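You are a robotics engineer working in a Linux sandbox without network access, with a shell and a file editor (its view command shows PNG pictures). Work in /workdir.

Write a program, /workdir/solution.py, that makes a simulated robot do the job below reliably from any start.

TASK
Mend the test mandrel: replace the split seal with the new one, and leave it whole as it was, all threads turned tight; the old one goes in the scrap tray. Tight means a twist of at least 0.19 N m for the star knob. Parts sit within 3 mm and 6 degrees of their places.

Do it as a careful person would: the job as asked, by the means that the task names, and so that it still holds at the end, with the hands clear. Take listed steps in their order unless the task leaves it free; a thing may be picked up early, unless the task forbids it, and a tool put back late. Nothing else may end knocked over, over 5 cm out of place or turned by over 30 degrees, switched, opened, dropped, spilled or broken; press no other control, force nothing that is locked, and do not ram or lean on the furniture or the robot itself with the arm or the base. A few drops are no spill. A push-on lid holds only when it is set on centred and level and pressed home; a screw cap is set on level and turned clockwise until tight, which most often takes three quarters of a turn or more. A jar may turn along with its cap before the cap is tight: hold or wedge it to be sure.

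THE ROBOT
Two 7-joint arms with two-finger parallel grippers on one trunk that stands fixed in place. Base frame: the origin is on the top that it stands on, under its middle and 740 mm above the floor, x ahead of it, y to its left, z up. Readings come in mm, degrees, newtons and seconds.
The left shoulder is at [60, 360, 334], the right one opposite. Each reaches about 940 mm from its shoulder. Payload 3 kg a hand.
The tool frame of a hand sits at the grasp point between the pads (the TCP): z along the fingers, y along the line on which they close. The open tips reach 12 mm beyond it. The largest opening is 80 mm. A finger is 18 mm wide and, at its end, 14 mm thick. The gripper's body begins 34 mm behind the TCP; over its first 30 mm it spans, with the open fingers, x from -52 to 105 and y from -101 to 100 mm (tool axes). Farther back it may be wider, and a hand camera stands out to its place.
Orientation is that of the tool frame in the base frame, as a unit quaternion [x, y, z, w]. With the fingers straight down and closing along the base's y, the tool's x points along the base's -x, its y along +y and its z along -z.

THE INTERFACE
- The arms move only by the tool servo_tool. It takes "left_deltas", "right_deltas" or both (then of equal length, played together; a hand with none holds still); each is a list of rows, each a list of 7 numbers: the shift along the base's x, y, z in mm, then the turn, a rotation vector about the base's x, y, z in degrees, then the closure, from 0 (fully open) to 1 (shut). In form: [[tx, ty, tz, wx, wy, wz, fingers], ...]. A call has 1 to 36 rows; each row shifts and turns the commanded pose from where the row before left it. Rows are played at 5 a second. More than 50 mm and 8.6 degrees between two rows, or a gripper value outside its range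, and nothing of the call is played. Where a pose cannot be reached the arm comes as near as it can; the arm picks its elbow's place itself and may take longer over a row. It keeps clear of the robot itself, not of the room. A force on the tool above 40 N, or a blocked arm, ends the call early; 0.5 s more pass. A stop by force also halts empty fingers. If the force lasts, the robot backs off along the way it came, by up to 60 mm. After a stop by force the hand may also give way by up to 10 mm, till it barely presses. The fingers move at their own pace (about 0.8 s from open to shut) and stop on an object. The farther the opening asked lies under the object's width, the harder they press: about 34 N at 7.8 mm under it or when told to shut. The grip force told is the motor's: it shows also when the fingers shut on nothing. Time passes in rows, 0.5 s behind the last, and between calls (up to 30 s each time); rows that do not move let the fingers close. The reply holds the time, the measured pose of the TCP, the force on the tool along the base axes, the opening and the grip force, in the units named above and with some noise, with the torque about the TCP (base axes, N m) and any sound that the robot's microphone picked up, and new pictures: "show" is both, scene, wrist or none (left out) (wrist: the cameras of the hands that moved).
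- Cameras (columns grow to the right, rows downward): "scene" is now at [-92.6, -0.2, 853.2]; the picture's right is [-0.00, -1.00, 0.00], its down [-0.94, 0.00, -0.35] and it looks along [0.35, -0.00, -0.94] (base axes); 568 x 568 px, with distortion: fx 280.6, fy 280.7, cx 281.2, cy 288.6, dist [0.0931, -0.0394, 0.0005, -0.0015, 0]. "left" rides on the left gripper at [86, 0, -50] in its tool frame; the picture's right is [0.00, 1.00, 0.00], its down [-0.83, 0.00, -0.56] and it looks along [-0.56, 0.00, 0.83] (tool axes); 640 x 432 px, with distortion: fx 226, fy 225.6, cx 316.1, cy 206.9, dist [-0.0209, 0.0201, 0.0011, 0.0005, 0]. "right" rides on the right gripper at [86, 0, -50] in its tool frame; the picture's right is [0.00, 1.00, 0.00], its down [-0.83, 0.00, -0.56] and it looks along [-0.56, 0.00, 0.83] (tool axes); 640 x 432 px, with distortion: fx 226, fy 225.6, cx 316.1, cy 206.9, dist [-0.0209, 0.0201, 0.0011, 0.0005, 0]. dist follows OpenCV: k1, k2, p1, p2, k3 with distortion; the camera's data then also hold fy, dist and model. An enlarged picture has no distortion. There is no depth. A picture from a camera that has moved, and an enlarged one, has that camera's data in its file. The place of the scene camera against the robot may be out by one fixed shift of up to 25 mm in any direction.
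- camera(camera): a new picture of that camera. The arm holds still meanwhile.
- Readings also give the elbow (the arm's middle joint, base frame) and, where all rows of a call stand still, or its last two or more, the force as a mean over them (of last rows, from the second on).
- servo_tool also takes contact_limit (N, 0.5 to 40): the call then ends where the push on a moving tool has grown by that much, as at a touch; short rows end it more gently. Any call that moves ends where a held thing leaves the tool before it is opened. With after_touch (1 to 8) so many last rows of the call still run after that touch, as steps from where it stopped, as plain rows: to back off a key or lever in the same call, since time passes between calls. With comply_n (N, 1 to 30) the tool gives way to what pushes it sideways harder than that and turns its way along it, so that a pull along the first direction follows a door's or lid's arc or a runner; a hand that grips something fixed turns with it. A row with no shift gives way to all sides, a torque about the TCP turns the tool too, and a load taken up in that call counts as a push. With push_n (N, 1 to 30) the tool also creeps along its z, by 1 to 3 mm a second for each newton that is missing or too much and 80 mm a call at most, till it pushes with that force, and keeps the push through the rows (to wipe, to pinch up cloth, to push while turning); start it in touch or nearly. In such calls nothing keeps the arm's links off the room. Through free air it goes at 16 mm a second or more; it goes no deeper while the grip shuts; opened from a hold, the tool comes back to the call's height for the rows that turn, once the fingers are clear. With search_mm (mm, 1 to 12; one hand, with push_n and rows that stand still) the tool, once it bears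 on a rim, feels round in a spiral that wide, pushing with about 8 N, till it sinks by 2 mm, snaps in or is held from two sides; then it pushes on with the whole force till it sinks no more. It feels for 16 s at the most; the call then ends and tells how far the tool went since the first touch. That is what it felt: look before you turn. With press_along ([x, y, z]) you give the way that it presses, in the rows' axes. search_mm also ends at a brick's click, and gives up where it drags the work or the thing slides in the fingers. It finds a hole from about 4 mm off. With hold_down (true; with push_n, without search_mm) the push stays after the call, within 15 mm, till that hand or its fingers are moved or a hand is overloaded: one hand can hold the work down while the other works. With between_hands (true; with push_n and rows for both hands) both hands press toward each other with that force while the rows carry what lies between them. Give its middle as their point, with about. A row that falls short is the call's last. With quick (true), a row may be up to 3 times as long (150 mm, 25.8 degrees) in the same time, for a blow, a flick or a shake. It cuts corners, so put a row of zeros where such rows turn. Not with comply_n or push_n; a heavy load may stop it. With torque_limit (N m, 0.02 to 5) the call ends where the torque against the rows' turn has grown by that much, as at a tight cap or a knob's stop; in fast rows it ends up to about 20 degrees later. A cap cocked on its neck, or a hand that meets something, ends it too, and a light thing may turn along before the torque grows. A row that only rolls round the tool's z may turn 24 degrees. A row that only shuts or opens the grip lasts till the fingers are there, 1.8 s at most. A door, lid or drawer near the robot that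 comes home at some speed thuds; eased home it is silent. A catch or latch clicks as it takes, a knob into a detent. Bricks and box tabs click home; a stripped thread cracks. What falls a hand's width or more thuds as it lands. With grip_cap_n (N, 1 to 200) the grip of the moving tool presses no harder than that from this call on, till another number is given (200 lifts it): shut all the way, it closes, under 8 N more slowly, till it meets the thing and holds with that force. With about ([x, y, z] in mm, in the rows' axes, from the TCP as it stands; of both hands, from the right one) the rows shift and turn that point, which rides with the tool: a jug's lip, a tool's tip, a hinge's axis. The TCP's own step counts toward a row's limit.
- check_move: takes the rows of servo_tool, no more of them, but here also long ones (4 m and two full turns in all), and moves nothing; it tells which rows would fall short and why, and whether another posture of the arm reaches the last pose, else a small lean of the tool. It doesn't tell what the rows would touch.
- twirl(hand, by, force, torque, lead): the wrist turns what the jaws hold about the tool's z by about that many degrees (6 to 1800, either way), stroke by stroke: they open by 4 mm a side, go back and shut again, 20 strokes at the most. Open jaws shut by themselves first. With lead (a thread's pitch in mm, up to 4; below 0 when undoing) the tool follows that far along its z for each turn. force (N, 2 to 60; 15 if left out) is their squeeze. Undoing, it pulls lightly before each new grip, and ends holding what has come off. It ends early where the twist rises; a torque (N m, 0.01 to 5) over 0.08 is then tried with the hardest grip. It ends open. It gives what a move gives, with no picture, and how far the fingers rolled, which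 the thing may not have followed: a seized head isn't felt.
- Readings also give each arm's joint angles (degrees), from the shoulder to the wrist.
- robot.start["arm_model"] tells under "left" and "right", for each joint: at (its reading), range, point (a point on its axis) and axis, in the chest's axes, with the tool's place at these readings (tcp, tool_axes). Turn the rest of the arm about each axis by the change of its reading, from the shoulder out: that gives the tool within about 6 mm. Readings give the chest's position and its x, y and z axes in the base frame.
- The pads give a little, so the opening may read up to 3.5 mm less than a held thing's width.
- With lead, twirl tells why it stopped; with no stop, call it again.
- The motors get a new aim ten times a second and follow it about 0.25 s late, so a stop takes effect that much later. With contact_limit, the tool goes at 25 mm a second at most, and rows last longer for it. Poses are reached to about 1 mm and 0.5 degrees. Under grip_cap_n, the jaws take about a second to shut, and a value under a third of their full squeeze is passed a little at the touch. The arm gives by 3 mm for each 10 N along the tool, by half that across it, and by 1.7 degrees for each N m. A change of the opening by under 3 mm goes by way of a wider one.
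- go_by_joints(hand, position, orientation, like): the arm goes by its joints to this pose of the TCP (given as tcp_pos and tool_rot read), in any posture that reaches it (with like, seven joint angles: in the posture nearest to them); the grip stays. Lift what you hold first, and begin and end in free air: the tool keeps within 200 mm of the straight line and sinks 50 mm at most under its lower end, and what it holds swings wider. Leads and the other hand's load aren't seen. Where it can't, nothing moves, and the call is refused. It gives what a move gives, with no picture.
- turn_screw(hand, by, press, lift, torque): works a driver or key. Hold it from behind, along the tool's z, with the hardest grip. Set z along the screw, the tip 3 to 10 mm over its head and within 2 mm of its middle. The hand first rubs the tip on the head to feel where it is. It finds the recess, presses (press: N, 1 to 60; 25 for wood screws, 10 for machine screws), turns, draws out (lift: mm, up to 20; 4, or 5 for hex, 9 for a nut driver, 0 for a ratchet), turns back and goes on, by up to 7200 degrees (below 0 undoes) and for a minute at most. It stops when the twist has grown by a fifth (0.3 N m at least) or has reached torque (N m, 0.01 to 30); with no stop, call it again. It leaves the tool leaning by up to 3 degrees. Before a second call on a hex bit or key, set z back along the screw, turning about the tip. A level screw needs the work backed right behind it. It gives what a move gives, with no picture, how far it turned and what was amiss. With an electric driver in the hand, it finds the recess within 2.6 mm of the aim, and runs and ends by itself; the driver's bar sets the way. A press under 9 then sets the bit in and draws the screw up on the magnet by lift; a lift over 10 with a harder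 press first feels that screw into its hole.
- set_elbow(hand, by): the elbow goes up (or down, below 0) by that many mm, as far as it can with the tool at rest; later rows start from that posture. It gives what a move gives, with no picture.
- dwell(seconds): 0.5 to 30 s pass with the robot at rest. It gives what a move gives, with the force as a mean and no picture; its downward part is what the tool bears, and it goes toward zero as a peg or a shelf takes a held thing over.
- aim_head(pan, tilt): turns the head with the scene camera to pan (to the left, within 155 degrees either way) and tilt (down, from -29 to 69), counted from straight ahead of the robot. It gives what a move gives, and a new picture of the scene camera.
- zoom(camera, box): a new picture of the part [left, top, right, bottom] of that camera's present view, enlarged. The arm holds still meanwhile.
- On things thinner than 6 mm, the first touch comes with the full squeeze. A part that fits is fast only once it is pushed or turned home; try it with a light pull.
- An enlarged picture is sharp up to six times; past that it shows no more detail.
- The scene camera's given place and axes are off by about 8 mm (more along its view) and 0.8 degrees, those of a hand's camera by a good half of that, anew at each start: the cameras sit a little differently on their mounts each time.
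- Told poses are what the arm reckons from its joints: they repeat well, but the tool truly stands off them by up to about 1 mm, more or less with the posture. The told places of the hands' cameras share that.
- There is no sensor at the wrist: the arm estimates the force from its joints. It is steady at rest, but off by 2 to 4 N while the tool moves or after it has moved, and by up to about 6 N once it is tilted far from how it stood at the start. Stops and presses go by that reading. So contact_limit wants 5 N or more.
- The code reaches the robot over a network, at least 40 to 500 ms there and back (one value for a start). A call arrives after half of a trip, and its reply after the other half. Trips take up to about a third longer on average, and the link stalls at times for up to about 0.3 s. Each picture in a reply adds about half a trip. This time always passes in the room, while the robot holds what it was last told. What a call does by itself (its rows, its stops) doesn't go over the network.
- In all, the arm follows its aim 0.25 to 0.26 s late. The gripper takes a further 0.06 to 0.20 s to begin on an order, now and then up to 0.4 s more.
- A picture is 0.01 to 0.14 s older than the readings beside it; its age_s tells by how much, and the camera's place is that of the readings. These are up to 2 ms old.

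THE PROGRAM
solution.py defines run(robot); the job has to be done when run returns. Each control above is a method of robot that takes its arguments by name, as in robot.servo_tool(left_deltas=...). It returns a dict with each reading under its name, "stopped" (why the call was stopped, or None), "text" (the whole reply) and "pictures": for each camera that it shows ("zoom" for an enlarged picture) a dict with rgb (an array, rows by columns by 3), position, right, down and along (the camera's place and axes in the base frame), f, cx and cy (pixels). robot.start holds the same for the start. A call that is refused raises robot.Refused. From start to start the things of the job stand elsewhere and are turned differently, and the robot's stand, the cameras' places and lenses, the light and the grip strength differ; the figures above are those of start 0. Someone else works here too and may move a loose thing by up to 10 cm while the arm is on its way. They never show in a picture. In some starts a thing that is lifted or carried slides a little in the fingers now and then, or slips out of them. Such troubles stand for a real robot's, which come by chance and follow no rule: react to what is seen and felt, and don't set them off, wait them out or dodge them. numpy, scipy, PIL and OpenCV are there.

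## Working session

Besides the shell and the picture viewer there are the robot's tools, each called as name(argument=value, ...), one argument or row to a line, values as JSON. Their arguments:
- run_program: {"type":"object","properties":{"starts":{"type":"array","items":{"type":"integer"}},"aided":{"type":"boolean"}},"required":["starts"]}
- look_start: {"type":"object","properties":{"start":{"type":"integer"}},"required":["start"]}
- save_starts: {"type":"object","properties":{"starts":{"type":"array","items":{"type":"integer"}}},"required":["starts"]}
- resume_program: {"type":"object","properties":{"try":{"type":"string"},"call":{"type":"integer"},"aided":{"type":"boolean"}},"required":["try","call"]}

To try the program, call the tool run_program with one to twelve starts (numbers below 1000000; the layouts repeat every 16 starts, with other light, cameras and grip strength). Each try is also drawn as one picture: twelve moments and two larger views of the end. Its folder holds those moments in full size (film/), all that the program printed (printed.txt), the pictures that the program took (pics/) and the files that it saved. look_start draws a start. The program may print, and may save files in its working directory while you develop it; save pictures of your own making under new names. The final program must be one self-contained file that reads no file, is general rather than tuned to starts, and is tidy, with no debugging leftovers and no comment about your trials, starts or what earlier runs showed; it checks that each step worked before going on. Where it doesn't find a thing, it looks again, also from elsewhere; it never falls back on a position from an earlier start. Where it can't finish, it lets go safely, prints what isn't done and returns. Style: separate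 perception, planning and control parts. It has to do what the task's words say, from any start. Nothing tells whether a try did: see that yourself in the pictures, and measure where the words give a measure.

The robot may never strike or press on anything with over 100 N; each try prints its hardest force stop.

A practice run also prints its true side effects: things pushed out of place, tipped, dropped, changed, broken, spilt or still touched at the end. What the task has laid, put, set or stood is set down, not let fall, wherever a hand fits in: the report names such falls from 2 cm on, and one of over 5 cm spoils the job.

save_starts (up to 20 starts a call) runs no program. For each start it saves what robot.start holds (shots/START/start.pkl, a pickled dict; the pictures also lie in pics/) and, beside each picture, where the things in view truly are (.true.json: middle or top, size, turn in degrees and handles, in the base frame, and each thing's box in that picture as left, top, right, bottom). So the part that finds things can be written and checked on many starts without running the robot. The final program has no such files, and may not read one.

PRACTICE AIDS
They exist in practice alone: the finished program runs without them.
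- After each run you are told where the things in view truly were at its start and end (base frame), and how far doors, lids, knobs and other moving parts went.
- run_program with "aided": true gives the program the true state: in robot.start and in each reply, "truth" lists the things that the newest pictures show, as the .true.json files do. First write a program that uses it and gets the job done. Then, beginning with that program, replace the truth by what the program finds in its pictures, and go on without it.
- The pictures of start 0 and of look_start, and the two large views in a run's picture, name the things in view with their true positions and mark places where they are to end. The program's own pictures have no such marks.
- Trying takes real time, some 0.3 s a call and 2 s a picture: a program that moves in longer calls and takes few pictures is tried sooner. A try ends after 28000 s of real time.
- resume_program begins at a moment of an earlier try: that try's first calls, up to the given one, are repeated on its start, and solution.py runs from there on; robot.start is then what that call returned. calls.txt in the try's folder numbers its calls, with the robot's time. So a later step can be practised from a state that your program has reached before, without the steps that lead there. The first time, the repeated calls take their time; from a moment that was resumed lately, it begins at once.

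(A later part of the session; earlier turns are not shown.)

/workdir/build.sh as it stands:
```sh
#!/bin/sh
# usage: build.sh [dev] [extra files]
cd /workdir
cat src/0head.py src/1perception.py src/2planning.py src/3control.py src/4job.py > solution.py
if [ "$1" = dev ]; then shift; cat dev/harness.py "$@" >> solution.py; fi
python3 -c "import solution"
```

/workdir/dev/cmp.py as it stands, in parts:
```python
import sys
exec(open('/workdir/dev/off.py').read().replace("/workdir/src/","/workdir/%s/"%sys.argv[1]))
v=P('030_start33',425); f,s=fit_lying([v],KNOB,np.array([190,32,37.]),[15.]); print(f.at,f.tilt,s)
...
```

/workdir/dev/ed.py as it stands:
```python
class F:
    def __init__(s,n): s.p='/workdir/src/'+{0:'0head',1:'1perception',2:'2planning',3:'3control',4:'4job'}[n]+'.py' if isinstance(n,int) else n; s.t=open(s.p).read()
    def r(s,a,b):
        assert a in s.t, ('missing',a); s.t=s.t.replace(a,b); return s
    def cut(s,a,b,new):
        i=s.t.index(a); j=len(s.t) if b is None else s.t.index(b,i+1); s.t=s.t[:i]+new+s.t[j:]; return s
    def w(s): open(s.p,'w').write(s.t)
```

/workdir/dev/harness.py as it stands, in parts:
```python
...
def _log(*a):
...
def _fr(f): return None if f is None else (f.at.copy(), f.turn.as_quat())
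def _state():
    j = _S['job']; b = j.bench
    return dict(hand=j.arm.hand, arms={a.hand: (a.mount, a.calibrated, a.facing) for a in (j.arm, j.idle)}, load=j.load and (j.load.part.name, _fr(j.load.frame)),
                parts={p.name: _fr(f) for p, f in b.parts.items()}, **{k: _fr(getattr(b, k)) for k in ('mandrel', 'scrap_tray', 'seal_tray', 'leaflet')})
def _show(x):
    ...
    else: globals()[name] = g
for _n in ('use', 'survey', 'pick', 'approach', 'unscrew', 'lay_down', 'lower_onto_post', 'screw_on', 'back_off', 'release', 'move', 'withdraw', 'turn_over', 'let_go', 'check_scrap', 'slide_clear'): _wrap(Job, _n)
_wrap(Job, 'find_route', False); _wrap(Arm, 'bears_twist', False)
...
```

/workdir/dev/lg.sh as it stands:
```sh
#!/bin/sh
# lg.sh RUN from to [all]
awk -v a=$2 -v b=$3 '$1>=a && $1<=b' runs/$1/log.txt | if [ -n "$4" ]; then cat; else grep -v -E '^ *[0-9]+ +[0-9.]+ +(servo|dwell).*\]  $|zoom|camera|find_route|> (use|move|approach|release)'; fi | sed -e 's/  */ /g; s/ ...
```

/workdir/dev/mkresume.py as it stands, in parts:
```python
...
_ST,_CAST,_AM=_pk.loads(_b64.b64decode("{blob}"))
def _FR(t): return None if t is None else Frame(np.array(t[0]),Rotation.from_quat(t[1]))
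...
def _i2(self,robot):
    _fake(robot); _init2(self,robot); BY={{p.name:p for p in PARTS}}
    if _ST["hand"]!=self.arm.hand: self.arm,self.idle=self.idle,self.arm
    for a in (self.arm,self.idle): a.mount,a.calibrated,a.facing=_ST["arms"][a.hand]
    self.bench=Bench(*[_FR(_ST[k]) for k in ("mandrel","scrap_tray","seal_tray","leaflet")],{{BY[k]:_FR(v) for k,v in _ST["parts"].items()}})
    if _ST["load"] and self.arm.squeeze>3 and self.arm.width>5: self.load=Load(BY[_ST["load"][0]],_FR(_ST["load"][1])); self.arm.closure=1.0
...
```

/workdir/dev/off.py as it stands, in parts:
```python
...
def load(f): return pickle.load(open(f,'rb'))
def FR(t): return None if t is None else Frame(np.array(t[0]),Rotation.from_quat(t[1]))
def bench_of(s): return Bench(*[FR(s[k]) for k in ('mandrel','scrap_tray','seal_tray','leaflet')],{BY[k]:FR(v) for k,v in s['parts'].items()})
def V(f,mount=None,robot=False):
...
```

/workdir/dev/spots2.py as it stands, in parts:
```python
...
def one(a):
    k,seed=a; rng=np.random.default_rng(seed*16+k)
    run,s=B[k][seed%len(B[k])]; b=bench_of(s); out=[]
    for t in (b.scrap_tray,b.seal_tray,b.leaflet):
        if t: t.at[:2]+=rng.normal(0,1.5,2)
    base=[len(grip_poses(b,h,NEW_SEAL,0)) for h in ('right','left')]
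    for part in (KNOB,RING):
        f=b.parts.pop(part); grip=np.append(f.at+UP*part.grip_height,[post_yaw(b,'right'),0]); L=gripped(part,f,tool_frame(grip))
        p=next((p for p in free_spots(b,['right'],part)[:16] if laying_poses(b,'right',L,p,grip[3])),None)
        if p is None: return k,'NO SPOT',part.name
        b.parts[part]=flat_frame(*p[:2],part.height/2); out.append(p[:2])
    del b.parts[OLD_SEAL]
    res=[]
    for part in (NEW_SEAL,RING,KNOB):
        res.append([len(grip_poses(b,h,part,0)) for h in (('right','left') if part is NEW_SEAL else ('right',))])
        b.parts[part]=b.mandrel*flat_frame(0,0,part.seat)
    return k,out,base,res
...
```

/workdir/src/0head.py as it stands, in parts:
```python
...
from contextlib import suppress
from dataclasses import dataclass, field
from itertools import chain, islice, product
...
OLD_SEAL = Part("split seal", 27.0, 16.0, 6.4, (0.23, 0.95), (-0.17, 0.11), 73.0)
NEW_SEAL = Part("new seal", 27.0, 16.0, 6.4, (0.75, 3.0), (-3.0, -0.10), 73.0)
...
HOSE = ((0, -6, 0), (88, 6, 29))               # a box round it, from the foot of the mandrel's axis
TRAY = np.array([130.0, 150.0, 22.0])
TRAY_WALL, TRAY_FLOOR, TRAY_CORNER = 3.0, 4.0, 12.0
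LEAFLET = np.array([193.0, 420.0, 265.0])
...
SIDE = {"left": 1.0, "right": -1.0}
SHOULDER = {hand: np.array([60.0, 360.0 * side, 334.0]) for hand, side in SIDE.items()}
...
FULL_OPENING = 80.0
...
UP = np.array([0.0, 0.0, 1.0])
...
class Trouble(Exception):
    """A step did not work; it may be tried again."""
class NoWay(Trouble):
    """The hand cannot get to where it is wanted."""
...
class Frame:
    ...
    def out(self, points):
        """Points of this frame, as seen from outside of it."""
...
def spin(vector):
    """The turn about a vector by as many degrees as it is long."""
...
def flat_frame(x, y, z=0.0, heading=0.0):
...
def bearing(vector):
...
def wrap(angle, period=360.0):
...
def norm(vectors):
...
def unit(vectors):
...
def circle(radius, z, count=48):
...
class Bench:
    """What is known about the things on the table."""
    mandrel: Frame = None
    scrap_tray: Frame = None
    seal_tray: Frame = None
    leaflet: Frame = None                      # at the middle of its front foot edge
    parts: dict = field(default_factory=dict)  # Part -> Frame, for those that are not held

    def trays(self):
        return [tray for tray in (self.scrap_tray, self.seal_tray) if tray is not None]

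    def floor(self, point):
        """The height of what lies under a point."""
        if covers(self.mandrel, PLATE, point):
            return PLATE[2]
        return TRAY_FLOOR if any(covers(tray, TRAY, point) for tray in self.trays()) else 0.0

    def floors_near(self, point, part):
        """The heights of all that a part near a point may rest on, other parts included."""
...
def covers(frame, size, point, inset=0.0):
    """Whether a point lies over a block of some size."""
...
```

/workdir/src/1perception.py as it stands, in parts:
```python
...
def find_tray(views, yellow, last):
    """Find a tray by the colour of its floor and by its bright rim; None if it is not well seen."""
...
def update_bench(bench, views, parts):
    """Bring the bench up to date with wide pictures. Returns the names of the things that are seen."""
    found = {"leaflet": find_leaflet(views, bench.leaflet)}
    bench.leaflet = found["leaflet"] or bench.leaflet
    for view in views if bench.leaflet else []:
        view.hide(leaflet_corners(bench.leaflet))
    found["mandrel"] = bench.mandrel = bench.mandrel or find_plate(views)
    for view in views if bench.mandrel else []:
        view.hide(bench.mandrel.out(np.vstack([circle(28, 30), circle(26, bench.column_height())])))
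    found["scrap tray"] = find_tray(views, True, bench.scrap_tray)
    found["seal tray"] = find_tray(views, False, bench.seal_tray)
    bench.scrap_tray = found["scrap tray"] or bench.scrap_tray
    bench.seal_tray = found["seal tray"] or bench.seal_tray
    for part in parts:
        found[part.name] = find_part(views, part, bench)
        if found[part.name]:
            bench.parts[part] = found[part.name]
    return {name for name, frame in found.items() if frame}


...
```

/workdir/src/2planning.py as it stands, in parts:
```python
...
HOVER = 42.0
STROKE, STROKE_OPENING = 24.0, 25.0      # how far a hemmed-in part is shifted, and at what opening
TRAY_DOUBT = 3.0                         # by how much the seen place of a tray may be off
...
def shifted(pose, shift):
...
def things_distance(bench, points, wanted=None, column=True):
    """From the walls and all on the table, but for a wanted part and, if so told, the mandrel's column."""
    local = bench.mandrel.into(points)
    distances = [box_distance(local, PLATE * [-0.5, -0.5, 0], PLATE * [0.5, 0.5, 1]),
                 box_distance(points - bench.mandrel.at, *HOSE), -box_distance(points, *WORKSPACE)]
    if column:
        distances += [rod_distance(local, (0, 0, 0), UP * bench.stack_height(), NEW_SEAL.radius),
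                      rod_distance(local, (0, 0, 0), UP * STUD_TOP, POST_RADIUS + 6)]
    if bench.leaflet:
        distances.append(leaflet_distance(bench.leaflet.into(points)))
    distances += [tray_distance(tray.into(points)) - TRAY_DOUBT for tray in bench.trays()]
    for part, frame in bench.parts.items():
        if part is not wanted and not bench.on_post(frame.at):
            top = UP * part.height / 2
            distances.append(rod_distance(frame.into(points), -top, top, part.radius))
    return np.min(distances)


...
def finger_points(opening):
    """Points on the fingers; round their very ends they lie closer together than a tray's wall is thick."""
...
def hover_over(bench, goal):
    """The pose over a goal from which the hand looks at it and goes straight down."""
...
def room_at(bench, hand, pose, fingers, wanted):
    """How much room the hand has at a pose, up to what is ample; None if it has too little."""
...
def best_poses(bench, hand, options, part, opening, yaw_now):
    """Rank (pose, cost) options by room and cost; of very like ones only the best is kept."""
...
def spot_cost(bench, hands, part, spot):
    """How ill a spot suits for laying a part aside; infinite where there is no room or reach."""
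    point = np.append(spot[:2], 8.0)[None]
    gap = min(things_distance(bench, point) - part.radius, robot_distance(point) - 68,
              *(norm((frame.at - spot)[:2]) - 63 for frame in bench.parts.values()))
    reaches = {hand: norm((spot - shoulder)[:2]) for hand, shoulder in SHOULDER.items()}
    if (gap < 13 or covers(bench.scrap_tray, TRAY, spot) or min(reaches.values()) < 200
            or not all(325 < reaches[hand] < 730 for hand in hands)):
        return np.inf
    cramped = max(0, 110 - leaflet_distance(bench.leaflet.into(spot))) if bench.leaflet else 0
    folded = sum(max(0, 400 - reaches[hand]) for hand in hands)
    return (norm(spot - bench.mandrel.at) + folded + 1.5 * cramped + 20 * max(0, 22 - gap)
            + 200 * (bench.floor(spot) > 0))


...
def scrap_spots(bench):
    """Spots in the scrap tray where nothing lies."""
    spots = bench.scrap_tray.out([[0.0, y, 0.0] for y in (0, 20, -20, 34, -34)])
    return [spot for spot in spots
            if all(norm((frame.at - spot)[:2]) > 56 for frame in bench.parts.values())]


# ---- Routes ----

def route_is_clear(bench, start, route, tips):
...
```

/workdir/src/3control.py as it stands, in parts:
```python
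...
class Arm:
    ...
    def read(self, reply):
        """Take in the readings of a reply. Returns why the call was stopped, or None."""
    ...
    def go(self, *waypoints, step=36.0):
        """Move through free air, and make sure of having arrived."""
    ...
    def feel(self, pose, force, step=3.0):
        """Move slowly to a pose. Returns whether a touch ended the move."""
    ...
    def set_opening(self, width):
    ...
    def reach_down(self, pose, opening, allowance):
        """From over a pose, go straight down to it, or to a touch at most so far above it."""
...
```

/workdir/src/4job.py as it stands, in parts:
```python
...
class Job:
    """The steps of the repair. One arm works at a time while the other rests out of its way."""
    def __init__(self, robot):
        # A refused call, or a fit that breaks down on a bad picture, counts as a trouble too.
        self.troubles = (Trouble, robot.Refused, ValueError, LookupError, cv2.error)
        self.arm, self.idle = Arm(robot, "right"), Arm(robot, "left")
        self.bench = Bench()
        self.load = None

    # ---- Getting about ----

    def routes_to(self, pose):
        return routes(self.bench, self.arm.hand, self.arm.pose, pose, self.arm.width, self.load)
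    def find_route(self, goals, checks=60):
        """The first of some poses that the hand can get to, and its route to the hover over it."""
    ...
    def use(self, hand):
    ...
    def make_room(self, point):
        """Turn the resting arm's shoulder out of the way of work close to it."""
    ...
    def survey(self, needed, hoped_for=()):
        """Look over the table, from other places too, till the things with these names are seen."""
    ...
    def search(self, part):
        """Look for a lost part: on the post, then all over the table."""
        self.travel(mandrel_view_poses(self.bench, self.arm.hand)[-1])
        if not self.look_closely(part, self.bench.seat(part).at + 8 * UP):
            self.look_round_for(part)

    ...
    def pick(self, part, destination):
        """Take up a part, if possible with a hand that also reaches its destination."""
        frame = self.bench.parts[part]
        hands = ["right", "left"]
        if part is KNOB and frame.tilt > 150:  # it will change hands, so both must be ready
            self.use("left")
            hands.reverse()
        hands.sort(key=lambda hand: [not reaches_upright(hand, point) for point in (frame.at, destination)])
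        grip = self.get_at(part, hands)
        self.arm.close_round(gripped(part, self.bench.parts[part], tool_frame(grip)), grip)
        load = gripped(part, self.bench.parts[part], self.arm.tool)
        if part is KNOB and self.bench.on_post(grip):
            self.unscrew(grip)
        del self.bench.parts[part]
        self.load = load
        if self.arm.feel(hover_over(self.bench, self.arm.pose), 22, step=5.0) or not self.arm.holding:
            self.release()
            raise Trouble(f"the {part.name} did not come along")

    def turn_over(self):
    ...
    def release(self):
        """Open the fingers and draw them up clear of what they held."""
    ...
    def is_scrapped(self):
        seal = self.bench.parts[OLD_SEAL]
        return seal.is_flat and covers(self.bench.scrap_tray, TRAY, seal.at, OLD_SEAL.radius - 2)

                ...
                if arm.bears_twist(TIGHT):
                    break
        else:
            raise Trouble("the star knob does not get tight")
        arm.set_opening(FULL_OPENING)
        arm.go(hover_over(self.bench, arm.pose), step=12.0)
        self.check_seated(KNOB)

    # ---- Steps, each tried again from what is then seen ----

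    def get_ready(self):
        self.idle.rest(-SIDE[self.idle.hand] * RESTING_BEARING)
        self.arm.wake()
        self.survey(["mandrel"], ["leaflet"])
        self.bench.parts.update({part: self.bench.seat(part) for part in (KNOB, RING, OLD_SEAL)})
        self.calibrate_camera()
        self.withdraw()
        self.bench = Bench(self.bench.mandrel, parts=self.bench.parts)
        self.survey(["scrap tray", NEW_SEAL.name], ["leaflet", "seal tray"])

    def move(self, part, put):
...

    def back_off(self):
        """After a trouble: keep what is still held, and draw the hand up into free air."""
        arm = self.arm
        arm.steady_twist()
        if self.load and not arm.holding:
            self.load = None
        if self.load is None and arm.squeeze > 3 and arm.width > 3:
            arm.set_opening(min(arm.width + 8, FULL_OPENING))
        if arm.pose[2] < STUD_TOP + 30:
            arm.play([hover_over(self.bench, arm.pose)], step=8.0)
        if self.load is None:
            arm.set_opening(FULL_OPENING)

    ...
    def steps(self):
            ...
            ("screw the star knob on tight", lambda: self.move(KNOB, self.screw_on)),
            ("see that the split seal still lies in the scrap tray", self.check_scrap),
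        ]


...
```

```bash
cd /workdir && python3 - <<'E'
exec(open('/workdir/dev/ed.py').read())
F(0).r('from dataclasses import dataclass, field','from dataclasses import dataclass, field, replace').r('''    scrap_tray: Frame = None
    seal_tray: Frame = None
''','').r('''    parts: dict = field(default_factory=dict)  # Part -> Frame, for those that are not held

    def trays(self):
        return [tray for tray in (self.scrap_tray, self.seal_tray) if tray is not None]
''','''    trays: dict = field(default_factory=dict)  # name -> Frame
    parts: dict = field(default_factory=dict)  # Part -> Frame, for those that are not held
''').r('for tray in self.trays())','for tray in self.trays.values())').r('''TRAY = np.array([130.0, 150.0, 22.0])
''','''SCRAP_TRAY, SEAL_TRAY = "scrap tray", "seal tray"  # the yellow one and the white one
TRAY = np.array([130.0, 150.0, 22.0])
''').w()
F(1).cut('''    found["scrap tray"] = find_tray''','''    for part in parts:
        found[part.name]''','''    for name in (SCRAP_TRAY, SEAL_TRAY):
        found[name] = find_tray(views, name == SCRAP_TRAY, bench.trays.get(name))
        if found[name]:
            bench.trays[name] = found[name]
''').w()
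F(2).r('STROKE_OPENING','PINCH_OPENING').r('''STROKE, PINCH_OPENING = 24.0, 25.0      # how far a hemmed-in part is shifted, and at what opening
''','''STROKE = 24.0                            # how far a hemmed-in part is shifted
PINCH_OPENING = 25.0                     # of the fingers when they go down on both sides of a wall
''').r('in bench.trays()]','in bench.trays.values()]').r('''    if (gap < 13 or covers(bench.scrap_tray, TRAY, spot) or min(reaches.values()) < 200
            or not all(325 < reaches[hand] < 730 for hand in hands)):''','''    if (gap < 13 or covers(bench.trays[SCRAP_TRAY], TRAY, spot) or min(reaches.values()) < 200
            or not all(338 < reaches[hand] < 730 for hand in hands)):''').r('+ folded + 1.5 * cramped','+ 2 * folded + 1.5 * cramped').r('bench.scrap_tray.out','bench.trays[SCRAP_TRAY].out').r('''# ---- Routes ----
''','''# ---- Bringing a tray back ----

def is_displaced(tray, home):
    return norm(tray.at - home.at) > 25 or abs(wrap(tray.heading - home.heading, 90)) > 15


def homeward_pose(pose, tray, home):
    """Where a hand that has hold of a tray at a pose must go to bring the tray home."""
    turn = wrap(home.heading - tray.heading, 90)
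    return np.append(home.at + spin(UP * turn).apply(pose[:3] - tray.at), [pose[3] + turn, pose[4]])


def wall_poses(bench, hand, name, home, yaw_now):
    """Poses that pinch the middle of a tray's wall and leave room to draw it home, best first."""
    tray, options = bench.trays[name], []
    around = replace(bench, trays={other: frame for other, frame in bench.trays.items() if other != name})
    fingers = finger_points(PINCH_OPENING)
    for outward, turn in product(circle(1, 0, 4), range(-450, 451, 180)):
        wall = tray.out(outward * (TRAY - TRAY_WALL) / 2 + UP * (TRAY[2] - 1))
        pose = np.append(wall, [bearing(wall - tray.at) + turn, 0])
        if room_at(around, hand, homeward_pose(pose, tray, home), fingers, OLD_SEAL) is not None:
            options.append((pose, 0.0))
    return best_poses(around, hand, options, None, PINCH_OPENING, yaw_now)


# ---- Routes ----
''').w()
F(4).r('STROKE_OPENING','PINCH_OPENING').r('self.bench.scrap_tray','self.bench.trays[SCRAP_TRAY]').r('''        self.survey(["scrap tray", NEW_SEAL.name], ["leaflet", "seal tray"])
''','''        self.survey([SCRAP_TRAY, NEW_SEAL.name], ["leaflet", SEAL_TRAY])
        self.homes = dict(self.bench.trays)
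''').r('''        self.load = None

    # ---- Getting about''','''        self.load = None
        self.homes = {}           # where the trays stood before the work
        self.part_strayed = False  # whether a part has got away, and so may have knocked a tray aside

    # ---- Getting about''').r('''self.homes = {}           #''','''self.homes = {}            #''').r('''        """Look for a lost part: on the post, then all over the table."""
''','''        """Look for a lost part: on the post, then all over the table."""
        self.part_strayed = True
''').r('''        if self.arm.feel(hover_over(self.bench, self.arm.pose), 22, step=5.0) or not self.arm.holding:
            self.release()
            raise Trouble(f"the {part.name} did not come along")
''','''        if self.arm.feel(hover_over(self.bench, self.arm.pose), 22, step=5.0):
            self.release()
        if not self.arm.holding:
            raise Trouble(f"the {part.name} did not come along")
''').r('''    def back_off(self):''','''    def check_trays(self):
        if not self.part_strayed:
            return
        self.survey([], self.homes)
        for name, home in self.homes.items():
            if is_displaced(self.bench.trays[name], home):
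                self.draw_home(name, home)
                self.survey([name])
                if is_displaced(self.bench.trays[name], home):
                    raise Trouble(f"the {name} is not back where it stood")

    def back_off(self):''').r('''    # ---- Steps, each tried''','''    def draw_home(self, name, home):
        """Take a tray by its wall and slide it back to where it stood."""
        tray = self.bench.trays[name]
        hands = [hand for hand in SIDE if wall_poses(self.bench, hand, name, home, 0.0)]
        if not hands:
            raise NoWay(f"no hand gets at the {name}")
        self.use(max(hands, key=lambda hand: norm(tray.at - SHOULDER[hand])))
        self.make_room(tray.at)
        arm = self.arm
        grip, route = self.find_route(wall_poses(self.bench, arm.hand, name, home, arm.pose[3]))
        arm.go(*route)
        arm.reach_down(grip, PINCH_OPENING, 4.0)
        arm.set_opening(0.0)
        arm.feel(shifted(homeward_pose(grip, tray, home), UP), 12, step=4.0)
        arm.set_opening(PINCH_OPENING)
        arm.go(hover_over(self.bench, arm.pose), step=12.0)
        arm.set_opening(FULL_OPENING)

    # ---- Steps, each tried''').r('''self.check_scrap),
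''','''self.check_scrap),
            ("see that the trays stand where they stood", self.check_trays),
''').w()
F('/workdir/dev/harness.py').r("**{k: _fr(getattr(b, k)) for k in ('mandrel', 'scrap_tray', 'seal_tray', 'leaflet')}","mandrel=_fr(b.mandrel), leaflet=_fr(b.leaflet), scrap_tray=_fr(b.trays.get(SCRAP_TRAY)), seal_tray=_fr(b.trays.get(SEAL_TRAY))").r("'check_scrap',","'check_scrap', 'check_trays', 'draw_home',").w()
F('/workdir/dev/off.py').r("Bench(*[FR(s[k]) for k in ('mandrel','scrap_tray','seal_tray','leaflet')],","Bench(FR(s['mandrel']),FR(s['leaflet']),{k.replace('_',' '):FR(s[k]) for k in ('scrap_tray','seal_tray') if s[k]},").w()
F('/workdir/dev/mkresume.py').r('Bench(*[_FR(_ST[k]) for k in ("mandrel","scrap_tray","seal_tray","leaflet")],','Bench(_FR(_ST["mandrel"]),_FR(_ST["leaflet"]),{{k.replace("_"," "):_FR(_ST[k]) for k in ("scrap_tray","seal_tray") if _ST[k]}},').w()
E
sed -i 's/b\.scrap_tray/b.trays.get(SCRAP_TRAY)/g; s/b\.seal_tray/b.trays.get(SEAL_TRAY)/g' dev/spots.py dev/spots2.py dev/cov.py
awk 'length>108 {print FILENAME": "FNR": "$0}' src/*.py
cat > dev/xtray.py <<'E'

# test: move the trays away with draw_home, then let check_trays bring them back
_steps0 = Job.steps
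def _st(self):
    s = _steps0(self)
    def away():
        if not hasattr(self, 'real'):
            rng = np.random.default_rng(int(np.asarray(self.arm.robot.start['pictures']['right']['rgb']).sum()) % 100000)
            self.real = dict(self.homes); self.part_strayed = True
            for n, h in self.real.items():
                d = spin(UP * rng.uniform(0, 50) * (1 if n == SCRAP_TRAY else -1)).apply(unit(h.at - self.bench.mandrel.at)) * rng.uniform(45, 65)
                self.homes[n] = flat_frame(*(h.at + d), h.heading + rng.uniform(-15, 15))
            _log('HOMES', _show(list(self.real.values())), 'AWAY', _show(list(self.homes.values())))
        try: self.check_trays()
        except NoWay as e: print('away:', e)
    def back():
        self.homes = self.real; self.check_trays()
    return [s[0], ('away', away), ('back', back)]
Job.steps = _st
TRIES = 3
E
./build.sh dev dev/xtray.py
```

```text
(no output)
```

run_program(
  starts=[0,3,4,8,10,12,13,15],
  aided=true,
)

```text
start 0: the program ran to its end; ended at 272 s after 145 calls; force stops 0; side effects: none; picture: runs/032_start0/film.png
truly, at the start (base frame, mm): seal middle [67.0, 168.0, 8.0], turned 25.0 degrees; pressure ring middle [195.0, 80.0, 88.0], turned -90.0 degrees; star knob middle [195.0, 80.0, 109.0], turned -90.0 degrees; split seal middle [195.0, 80.0, 73.0], turned -90.0 degrees; scrap top [195.0, -170.0, 4.0], turned -90.0 degrees; mandrel leaflet middle [396.0, -28.0, 133.0], turned -92.0 degrees
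truly, at the end (base frame, mm): distance sleeve middle [195.0, 80.0, 45.0], turned -90.0 degrees; seal middle [67.0, 168.0, 8.0], turned 25.0 degrees; pressure ring middle [195.0, 80.0, 88.0], turned -90.0 degrees; star knob middle [195.0, 80.0, 109.0], turned -90.0 degrees; split seal middle [195.0, 80.0, 73.0], turned -90.0 degrees; scrap top [195.0, -169.0, 4.0], turned -90.0 degrees; mandrel leaflet middle [403.0, -28.0, 133.0], turned -91.0 degrees; scrap tray middle [195.0, -169.0, 11.0], turned -90.0 degrees
The mandrel is mended.
calls 145 t 271.4 real 162

start 3: the program ran to its end; ended at 226 s after 144 calls; force stops 0; side effects: none; picture: runs/032_start3/film.png
truly, at the start (base frame, mm): distance sleeve middle [195.0, 80.0, 45.0], turned -90.0 degrees; backing ring middle [195.0, 80.0, 60.0], turned -90.0 degrees; seal middle [298.0, 136.0, 8.0], turned 179.0 degrees; pressure ring middle [195.0, 80.0, 88.0], turned -90.0 degrees; star knob middle [195.0, 80.0, 109.0], turned -90.0 degrees; split seal middle [195.0, 80.0, 73.0], turned -90.0 degrees; mandrel leaflet middle [475.0, 93.0, 133.0], turned -81.0 degrees
truly, at the end (base frame, mm): distance sleeve middle [195.0, 80.0, 45.0], turned -90.0 degrees; backing ring middle [195.0, 80.0, 60.0], turned -90.0 degrees; seal middle [298.0, 136.0, 8.0], turned 179.0 degrees; pressure ring middle [195.0, 80.0, 88.0], turned -90.0 degrees; star knob middle [195.0, 80.0, 109.0], turned -90.0 degrees; split seal middle [195.0, 80.0, 73.0], turned -90.0 degrees; scrap top [194.0, -170.0, 4.0], turned -91.0 degrees; mandrel leaflet middle [475.0, 93.0, 133.0], turned -81.0 degrees; scrap tray middle [194.0, -170.0, 11.0], turned -91.0 degrees
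The mandrel is mended.
calls 144 t 226.0 real 143

start 4: the program ran to its end; ended at 168 s after 103 calls; force stops 0; side effects: none; picture: runs/032_start4/film.png
truly, at the start (base frame, mm): distance sleeve middle [195.0, 180.0, 45.0], turned -90.0 degrees; backing ring middle [195.0, 180.0, 60.0], turned -90.0 degrees; seal middle [51.0, 179.0, 8.0], turned 92.0 degrees; pressure ring middle [195.0, 180.0, 88.0], turned -90.0 degrees; star knob middle [195.0, 180.0, 109.0], turned -90.0 degrees; split seal middle [195.0, 180.0, 73.0], turned -90.0 degrees; scrap top [195.0, -70.0, 4.0], turned -90.0 degrees; mandrel leaflet middle [471.0, 143.0, 133.0], turned -102.0 degrees; seal tray middle [205.0, 420.0, 11.0], turned -90.0 degrees
truly, at the end (base frame, mm): distance sleeve middle [195.0, 180.0, 45.0], turned -90.0 degrees; backing ring middle [195.0, 180.0, 60.0], turned -90.0 degrees; seal middle [51.0, 179.0, 8.0], turned 92.0 degrees; pressure ring middle [195.0, 180.0, 88.0], turned -90.0 degrees; star knob middle [195.0, 180.0, 109.0], turned -90.0 degrees; split seal middle [195.0, 180.0, 73.0], turned -90.0 degrees; scrap top [196.0, -69.0, 4.0], turned -90.0 degrees; mandrel leaflet middle [471.0, 143.0, 133.0], turned -102.0 degrees; scrap tray middle [196.0, -69.0, 11.0], turned -90.0 degrees
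away: the right hand finds no way to its goal
The mandrel is mended.
calls 103 t 168.0 real 112

start 8: the program ran to its end; ended at 269 s after 143 calls; force stops 0; side effects: none; picture: runs/032_start8/film.png
truly, at the start (base frame, mm): seal middle [176.0, 174.0, 12.0], turned 152.0 degrees; pressure ring middle [195.0, -20.0, 88.0], turned -90.0 degrees; star knob middle [195.0, -20.0, 109.0], turned -90.0 degrees; split seal middle [195.0, -20.0, 73.0], turned -90.0 degrees; scrap top [195.0, -270.0, 4.0], turned -90.0 degrees; mandrel leaflet middle [465.0, 21.0, 133.0], turned -86.0 degrees; scrap tray middle [195.0, -270.0, 11.0], turned -90.0 degrees
truly, at the end (base frame, mm): distance sleeve middle [195.0, -20.0, 45.0], turned -90.0 degrees; seal middle [174.0, 175.0, 12.0], turned 152.0 degrees; pressure ring middle [195.0, -20.0, 88.0], turned -90.0 degrees; star knob middle [195.0, -20.0, 109.0], turned -90.0 degrees; split seal middle [195.0, -20.0, 73.0], turned -90.0 degrees; scrap top [194.0, -269.0, 4.0], turned -90.0 degrees; mandrel leaflet middle [465.0, 21.0, 133.0], turned -86.0 degrees
The mandrel is mended.
calls 143 t 268.9 real 160

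start 10: the program ran to its end; ended at 266 s after 144 calls; force stops 0; side effects: none; picture: runs/032_start10/film.png
truly, at the start (base frame, mm): seal middle [240.0, 307.0, 12.0], turned -93.0 degrees; pressure ring middle [195.0, 30.0, 88.0], turned -90.0 degrees; star knob middle [195.0, 30.0, 109.0], turned -90.0 degrees; split seal middle [195.0, 30.0, 73.0], turned -90.0 degrees; scrap top [195.0, -220.0, 4.0], turned -90.0 degrees; mandrel leaflet middle [393.0, -37.0, 133.0], turned -90.0 degrees; seal tray middle [266.0, 290.0, 11.0], turned -117.0 degrees
truly, at the end (base frame, mm): distance sleeve middle [195.0, 30.0, 45.0], turned -90.0 degrees; seal middle [240.0, 303.0, 12.0], turned -93.0 degrees; pressure ring middle [195.0, 30.0, 88.0], turned -90.0 degrees; star knob middle [195.0, 30.0, 109.0], turned -90.0 degrees; split seal middle [195.0, 30.0, 73.0], turned -90.0 degrees; scrap top [195.0, -220.0, 4.0], turned -89.0 degrees; mandrel leaflet middle [393.0, -37.0, 133.0], turned -90.0 degrees; scrap tray middle [195.0, -220.0, 11.0], turned -89.0 degrees
The mandrel is mended.
calls 144 t 265.8 real 158

start 12: the program ran to its end; ended at 247 s after 143 calls; force stops 0; side effects: none; picture: runs/032_start12/film.png
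truly, at the start (base frame, mm): distance sleeve middle [195.0, -20.0, 45.0], turned -90.0 degrees; backing ring middle [195.0, -20.0, 60.0], turned -90.0 degrees; seal middle [33.0, 200.0, 8.0], turned -113.0 degrees; pressure ring middle [195.0, -20.0, 88.0], turned -90.0 degrees; star knob middle [195.0, -20.0, 109.0], turned -90.0 degrees; split seal middle [195.0, -20.0, 73.0], turned -90.0 degrees; scrap top [195.0, -270.0, 4.0], turned -90.0 degrees; mandrel leaflet middle [470.0, -69.0, 133.0], turned -82.0 degrees; scrap tray middle [195.0, -270.0, 11.0], turned -90.0 degrees
truly, at the end (base frame, mm): distance sleeve middle [195.0, -20.0, 45.0], turned -90.0 degrees; backing ring middle [195.0, -20.0, 60.0], turned -90.0 degrees; seal middle [33.0, 200.0, 8.0], turned -113.0 degrees; pressure ring middle [195.0, -20.0, 88.0], turned -90.0 degrees; star knob middle [195.0, -20.0, 109.0], turned -90.0 degrees; split seal middle [195.0, -20.0, 73.0], turned -90.0 degrees; scrap top [197.0, -267.0, 4.0], turned -90.0 degrees; mandrel leaflet middle [470.0, -69.0, 133.0], turned -82.0 degrees
The mandrel is mended.
calls 143 t 246.4 real 152

start 13: the program ran to its end; ended at 246 s after 145 calls; force stops 0; side effects: none; picture: runs/032_start13/film.png
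truly, at the start (base frame, mm): seal middle [213.0, 327.0, 12.0], turned -115.0 degrees; pressure ring middle [195.0, 80.0, 88.0], turned -90.0 degrees; star knob middle [195.0, 80.0, 109.0], turned -90.0 degrees; split seal middle [195.0, 80.0, 73.0], turned -90.0 degrees; scrap top [195.0, -170.0, 4.0], turned -90.0 degrees; mandrel leaflet middle [483.0, 173.0, 133.0], turned -89.0 degrees; seal tray middle [252.0, 336.0, 11.0], turned -105.0 degrees
truly, at the end (base frame, mm): distance sleeve middle [195.0, 80.0, 45.0], turned -90.0 degrees; seal middle [273.0, 351.0, 12.0], turned -109.0 degrees; pressure ring middle [195.0, 80.0, 88.0], turned -90.0 degrees; star knob middle [195.0, 80.0, 109.0], turned -90.0 degrees; split seal middle [195.0, 80.0, 73.0], turned -90.0 degrees; scrap top [195.0, -172.0, 4.0], turned -90.0 degrees; scrap tray middle [195.0, -172.0, 11.0], turned -90.0 degrees; mandrel leaflet middle [483.0, 173.0, 133.0], turned -89.0 degrees
The mandrel is mended.
calls 145 t 245.5 real 148

start 15: the program ran to its end; ended at 253 s after 145 calls; force stops 0; side effects: none; picture: runs/032_start15/film.png
truly, at the start (base frame, mm): distance sleeve middle [195.0, 80.0, 45.0], turned -90.0 degrees; backing ring middle [195.0, 80.0, 60.0], turned -90.0 degrees; seal middle [98.0, 189.0, 8.0], turned 22.0 degrees; pressure ring middle [195.0, 80.0, 88.0], turned -90.0 degrees; star knob middle [195.0, 80.0, 109.0], turned -90.0 degrees; split seal middle [195.0, 80.0, 73.0], turned -90.0 degrees; scrap top [195.0, -170.0, 4.0], turned -90.0 degrees; mandrel leaflet middle [462.0, 86.0, 133.0], turned -93.0 degrees; scrap tray middle [195.0, -170.0, 11.0], turned -90.0 degrees
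truly, at the end (base frame, mm): distance sleeve middle [195.0, 80.0, 45.0], turned -90.0 degrees; backing ring middle [195.0, 80.0, 60.0], turned -90.0 degrees; seal middle [98.0, 189.0, 8.0], turned 22.0 degrees; pressure ring middle [195.0, 80.0, 88.0], turned -90.0 degrees; star knob middle [195.0, 80.0, 109.0], turned -90.0 degrees; split seal middle [195.0, 80.0, 73.0], turned -90.0 degrees; scrap top [195.0, -170.0, 4.0], turned -90.0 degrees; mandrel leaflet middle [462.0, 86.0, 133.0], turned -93.0 degrees; scrap tray middle [195.0, -170.0, 11.0], turned -90.0 degrees
The mandrel is mended.
calls 145 t 252.6 real 155
```

```bash
cd /workdir && grep -E "HOMES|find_tray \(False|> draw_home|> check_trays|> use" runs/032_start13/log.txt | sed 's/  */ /g' | cut -c1-260; python3 - <<'E'
exec(open('dev/off.py').read())
for f in sorted(glob.glob('runs/032_start13/p[0-9]*.pkl')):
    T={t['name']:t for t in load(f)['truth']}
    print(f[-7:-4],T.get('seal tray',{}).get('centre'),T.get('seal tray',{}).get('yaw'),end=' | ')
E
```

```text
 7 9.9 = find_tray (False) <[249.8 332.4 0. ] tilt 0.0 head -16> 
 22 34.3 = find_tray (False) <[251.2 331.6 0. ] tilt 0.0 head -16> 
 22 34.3 HOMES (<[ 192.6 -172.8 0. ] tilt 0.0 head 0>, <[251.2 331.6 0. ] tilt 0.0 head -16>) AWAY (<[ 204.3 -230.8 0. ] tilt 0.0 head -2>, <[273.7 381.5 0. ] tilt 0.0 head -24>)
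 22 34.3 > check_trays ()
 28 41.8 = find_tray (False) <[251.6 331.6 0. ] tilt 0.0 head -16> 
 28 41.8 > draw_home (scrap tray, <[ 204.3 -230.8 0. ] tilt 0.0 head -2>)
 28 41.8 > use (left)
 61 97.0 = find_tray (False) <[249.6 332.8 0. ] tilt 0.0 head -16> 
 61 97.0 > draw_home (seal tray, <[273.7 381.5 0. ] tilt 0.0 head -24>)
 61 97.0 > use (right)
 87 145.6 = find_tray (False) <[276.8 374.4 0. ] tilt 0.0 head -24> 
 87 145.6 > check_trays ()
 93 151.9 = find_tray (False) <[276.4 374.4 0. ] tilt 0.0 head -24> 
 93 151.9 > draw_home (scrap tray, <[ 192.6 -172.8 0. ] tilt 0.0 head 0>)
 93 151.9 > use (left)
 117 192.4 = find_tray (False) <[274.8 376.4 0. ] tilt 0.0 head -23> 
 117 192.4 > draw_home (seal tray, <[251.2 331.6 0. ] tilt 0.0 head -16>)
 117 192.4 > use (right)
 143 241.8 = find_tray (False) <[251.6 326.4 0. ] tilt 0.0 head -16> 
004 None None | 007 [252.0, 336.0, 11.0] -105.0 | 010 [252.0, 336.0, 11.0] -105.0 | 013 [252.0, 336.0, 11.0] -105.0 | 016 [252.0, 336.0, 11.0] -105.0 | 019 None None | 022 [252.0, 336.0, 11.0] -105.0 | 025 None None | 028 [252.0, 336.0, 11.0] -105.0 | 038 [252.0, 336.0, 11.0] -105.0 | 041 [252.0, 336.0, 11.0] -105.0 | 044 [252.0, 336.0, 11.0] -105.0 | 058 None None | 061 None None | 084 None None | 087 [277.0, 380.0, 11.0] -113.0 | 090 None None | 093 [277.0, 380.0, 11.0] -113.0 | 114 None None | 117 None None | 140 None None | 143 [252.0, 332.0, 11.0] -106.0 | 
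```

```bash
cd /workdir && python3 - <<'E'
exec(open('dev/off.py').read())
for run in ('032_start13','028_start13'):
  last=None
  for f in sorted(glob.glob(f'runs/{run}/p[0-9]*.pkl')):
    T={t['name']:t for t in load(f)['truth']}
    c=T.get('seal',{}).get('centre')
    if c and c!=last: print(f[-7:-4],c,end=' | '); last=c
  print()
E
W=170 dev/lg.sh 032_start13 72 82 all | grep servo | cut -c1-170
```

```text
004 [213.0, 327.0, 12.0] | 084 [300.0, 396.0, 12.0] | 140 [273.0, 351.0, 12.0] | 
004 [213.0, 327.0, 12.0] | 223 [197.0, 80.0, 93.0] | 235 [195.0, 79.0, 139.0] | 248 [195.0, 80.0, 73.0] | 
 72 122.9 servo r 27 [228.9 262.2 62.9] [164.6 0.1 -0. ] F [-0.4 -1.2 0.5] Tz 0.1 w 79.9 0.0 q [76 39 -1 105 1 37 -90] 
 73 124.3 servo r 1 [228.6 261.8 62.1] [164.6 0.1 -0. ] F [-0.8 -1.6 -0.4] Tz 0.04 w 24.8 0.1 q [76 39 -1 105 1 36 -90] 
 74 125.4 servo r 2 [228.6 261.9 43.9] [164.6 0.1 -0. ] F [-0.4 -1.7 0.2] Tz 0.07 w 24.8 0.1 q [76 41 -1 104 1 35 -90] 
 75 126.2 servo r 1 [229.7 261.7 45.1] [164.6 0.1 -0. ] F [-0.3 -1. 0.4] Tz 0.07 w 24.8 0.0 q [76 41 -1 104 1 35 -90] 
 76 128.6 servo r 9 {'cl': 8} [229.1 261.9 20.3] [164.6 0.1 -0. ] F [-0.1 -0.2 2. ] Tz 0.14 w 24.8 0.1 q [77 44 -2 103 2 33 -91] 
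 77 129.9 servo r 1 [229.1 262. 20.4] [164.6 0.1 -0. ] F [-0.2 0.2 1.9] Tz 0.11 w 2.7 39.1 q [77 44 -2 103 2 33 -91] 
 78 133.3 servo r 14 {'cl': 12} [243.5 313. 21.5] [156.6 0. 0.1] F [-1.6 0.1 0.9] Tz 0.08 w 2.7 38.7 q [77 51 -3 88 3 41 -84] 
 79 134.4 servo r 1 [243.7 313.8 21.7] [156.6 0. 0.2] F [-1.2 -0.3 1.1] Tz 0.0 w 24.5 0.1 q [77 52 -3 88 3 41 -84] 
 80 135.8 servo r 4 [243.5 313.2 64.2] [156.6 0. 0.2] F [-1.7 0.3 0.6] Tz 0.03 w 24.5 0.0 q [77 46 -3 90 3 44 -83] 
 81 137.1 servo r 1 [243.5 313.2 63.8] [156.6 0. 0.2] F [-1.7 0.5 0.4] Tz 0.0 w 79.6 0.0 q [77 46 -3 90 3 44 -83] 
```

```bash
cd /workdir && python3 - <<'E'
exec(open('/workdir/dev/ed.py').read())
F(4).r('''            ("see that the split seal still lies in the scrap tray", self.check_scrap),
            ("see that the trays stand where they stood", self.check_trays),
''','''            ("see that the trays stand where they stood", self.check_trays),
            ("see that the split seal still lies in the scrap tray", self.check_scrap),
''').w()
E
./build.sh dev
```

```text
(no output)
```

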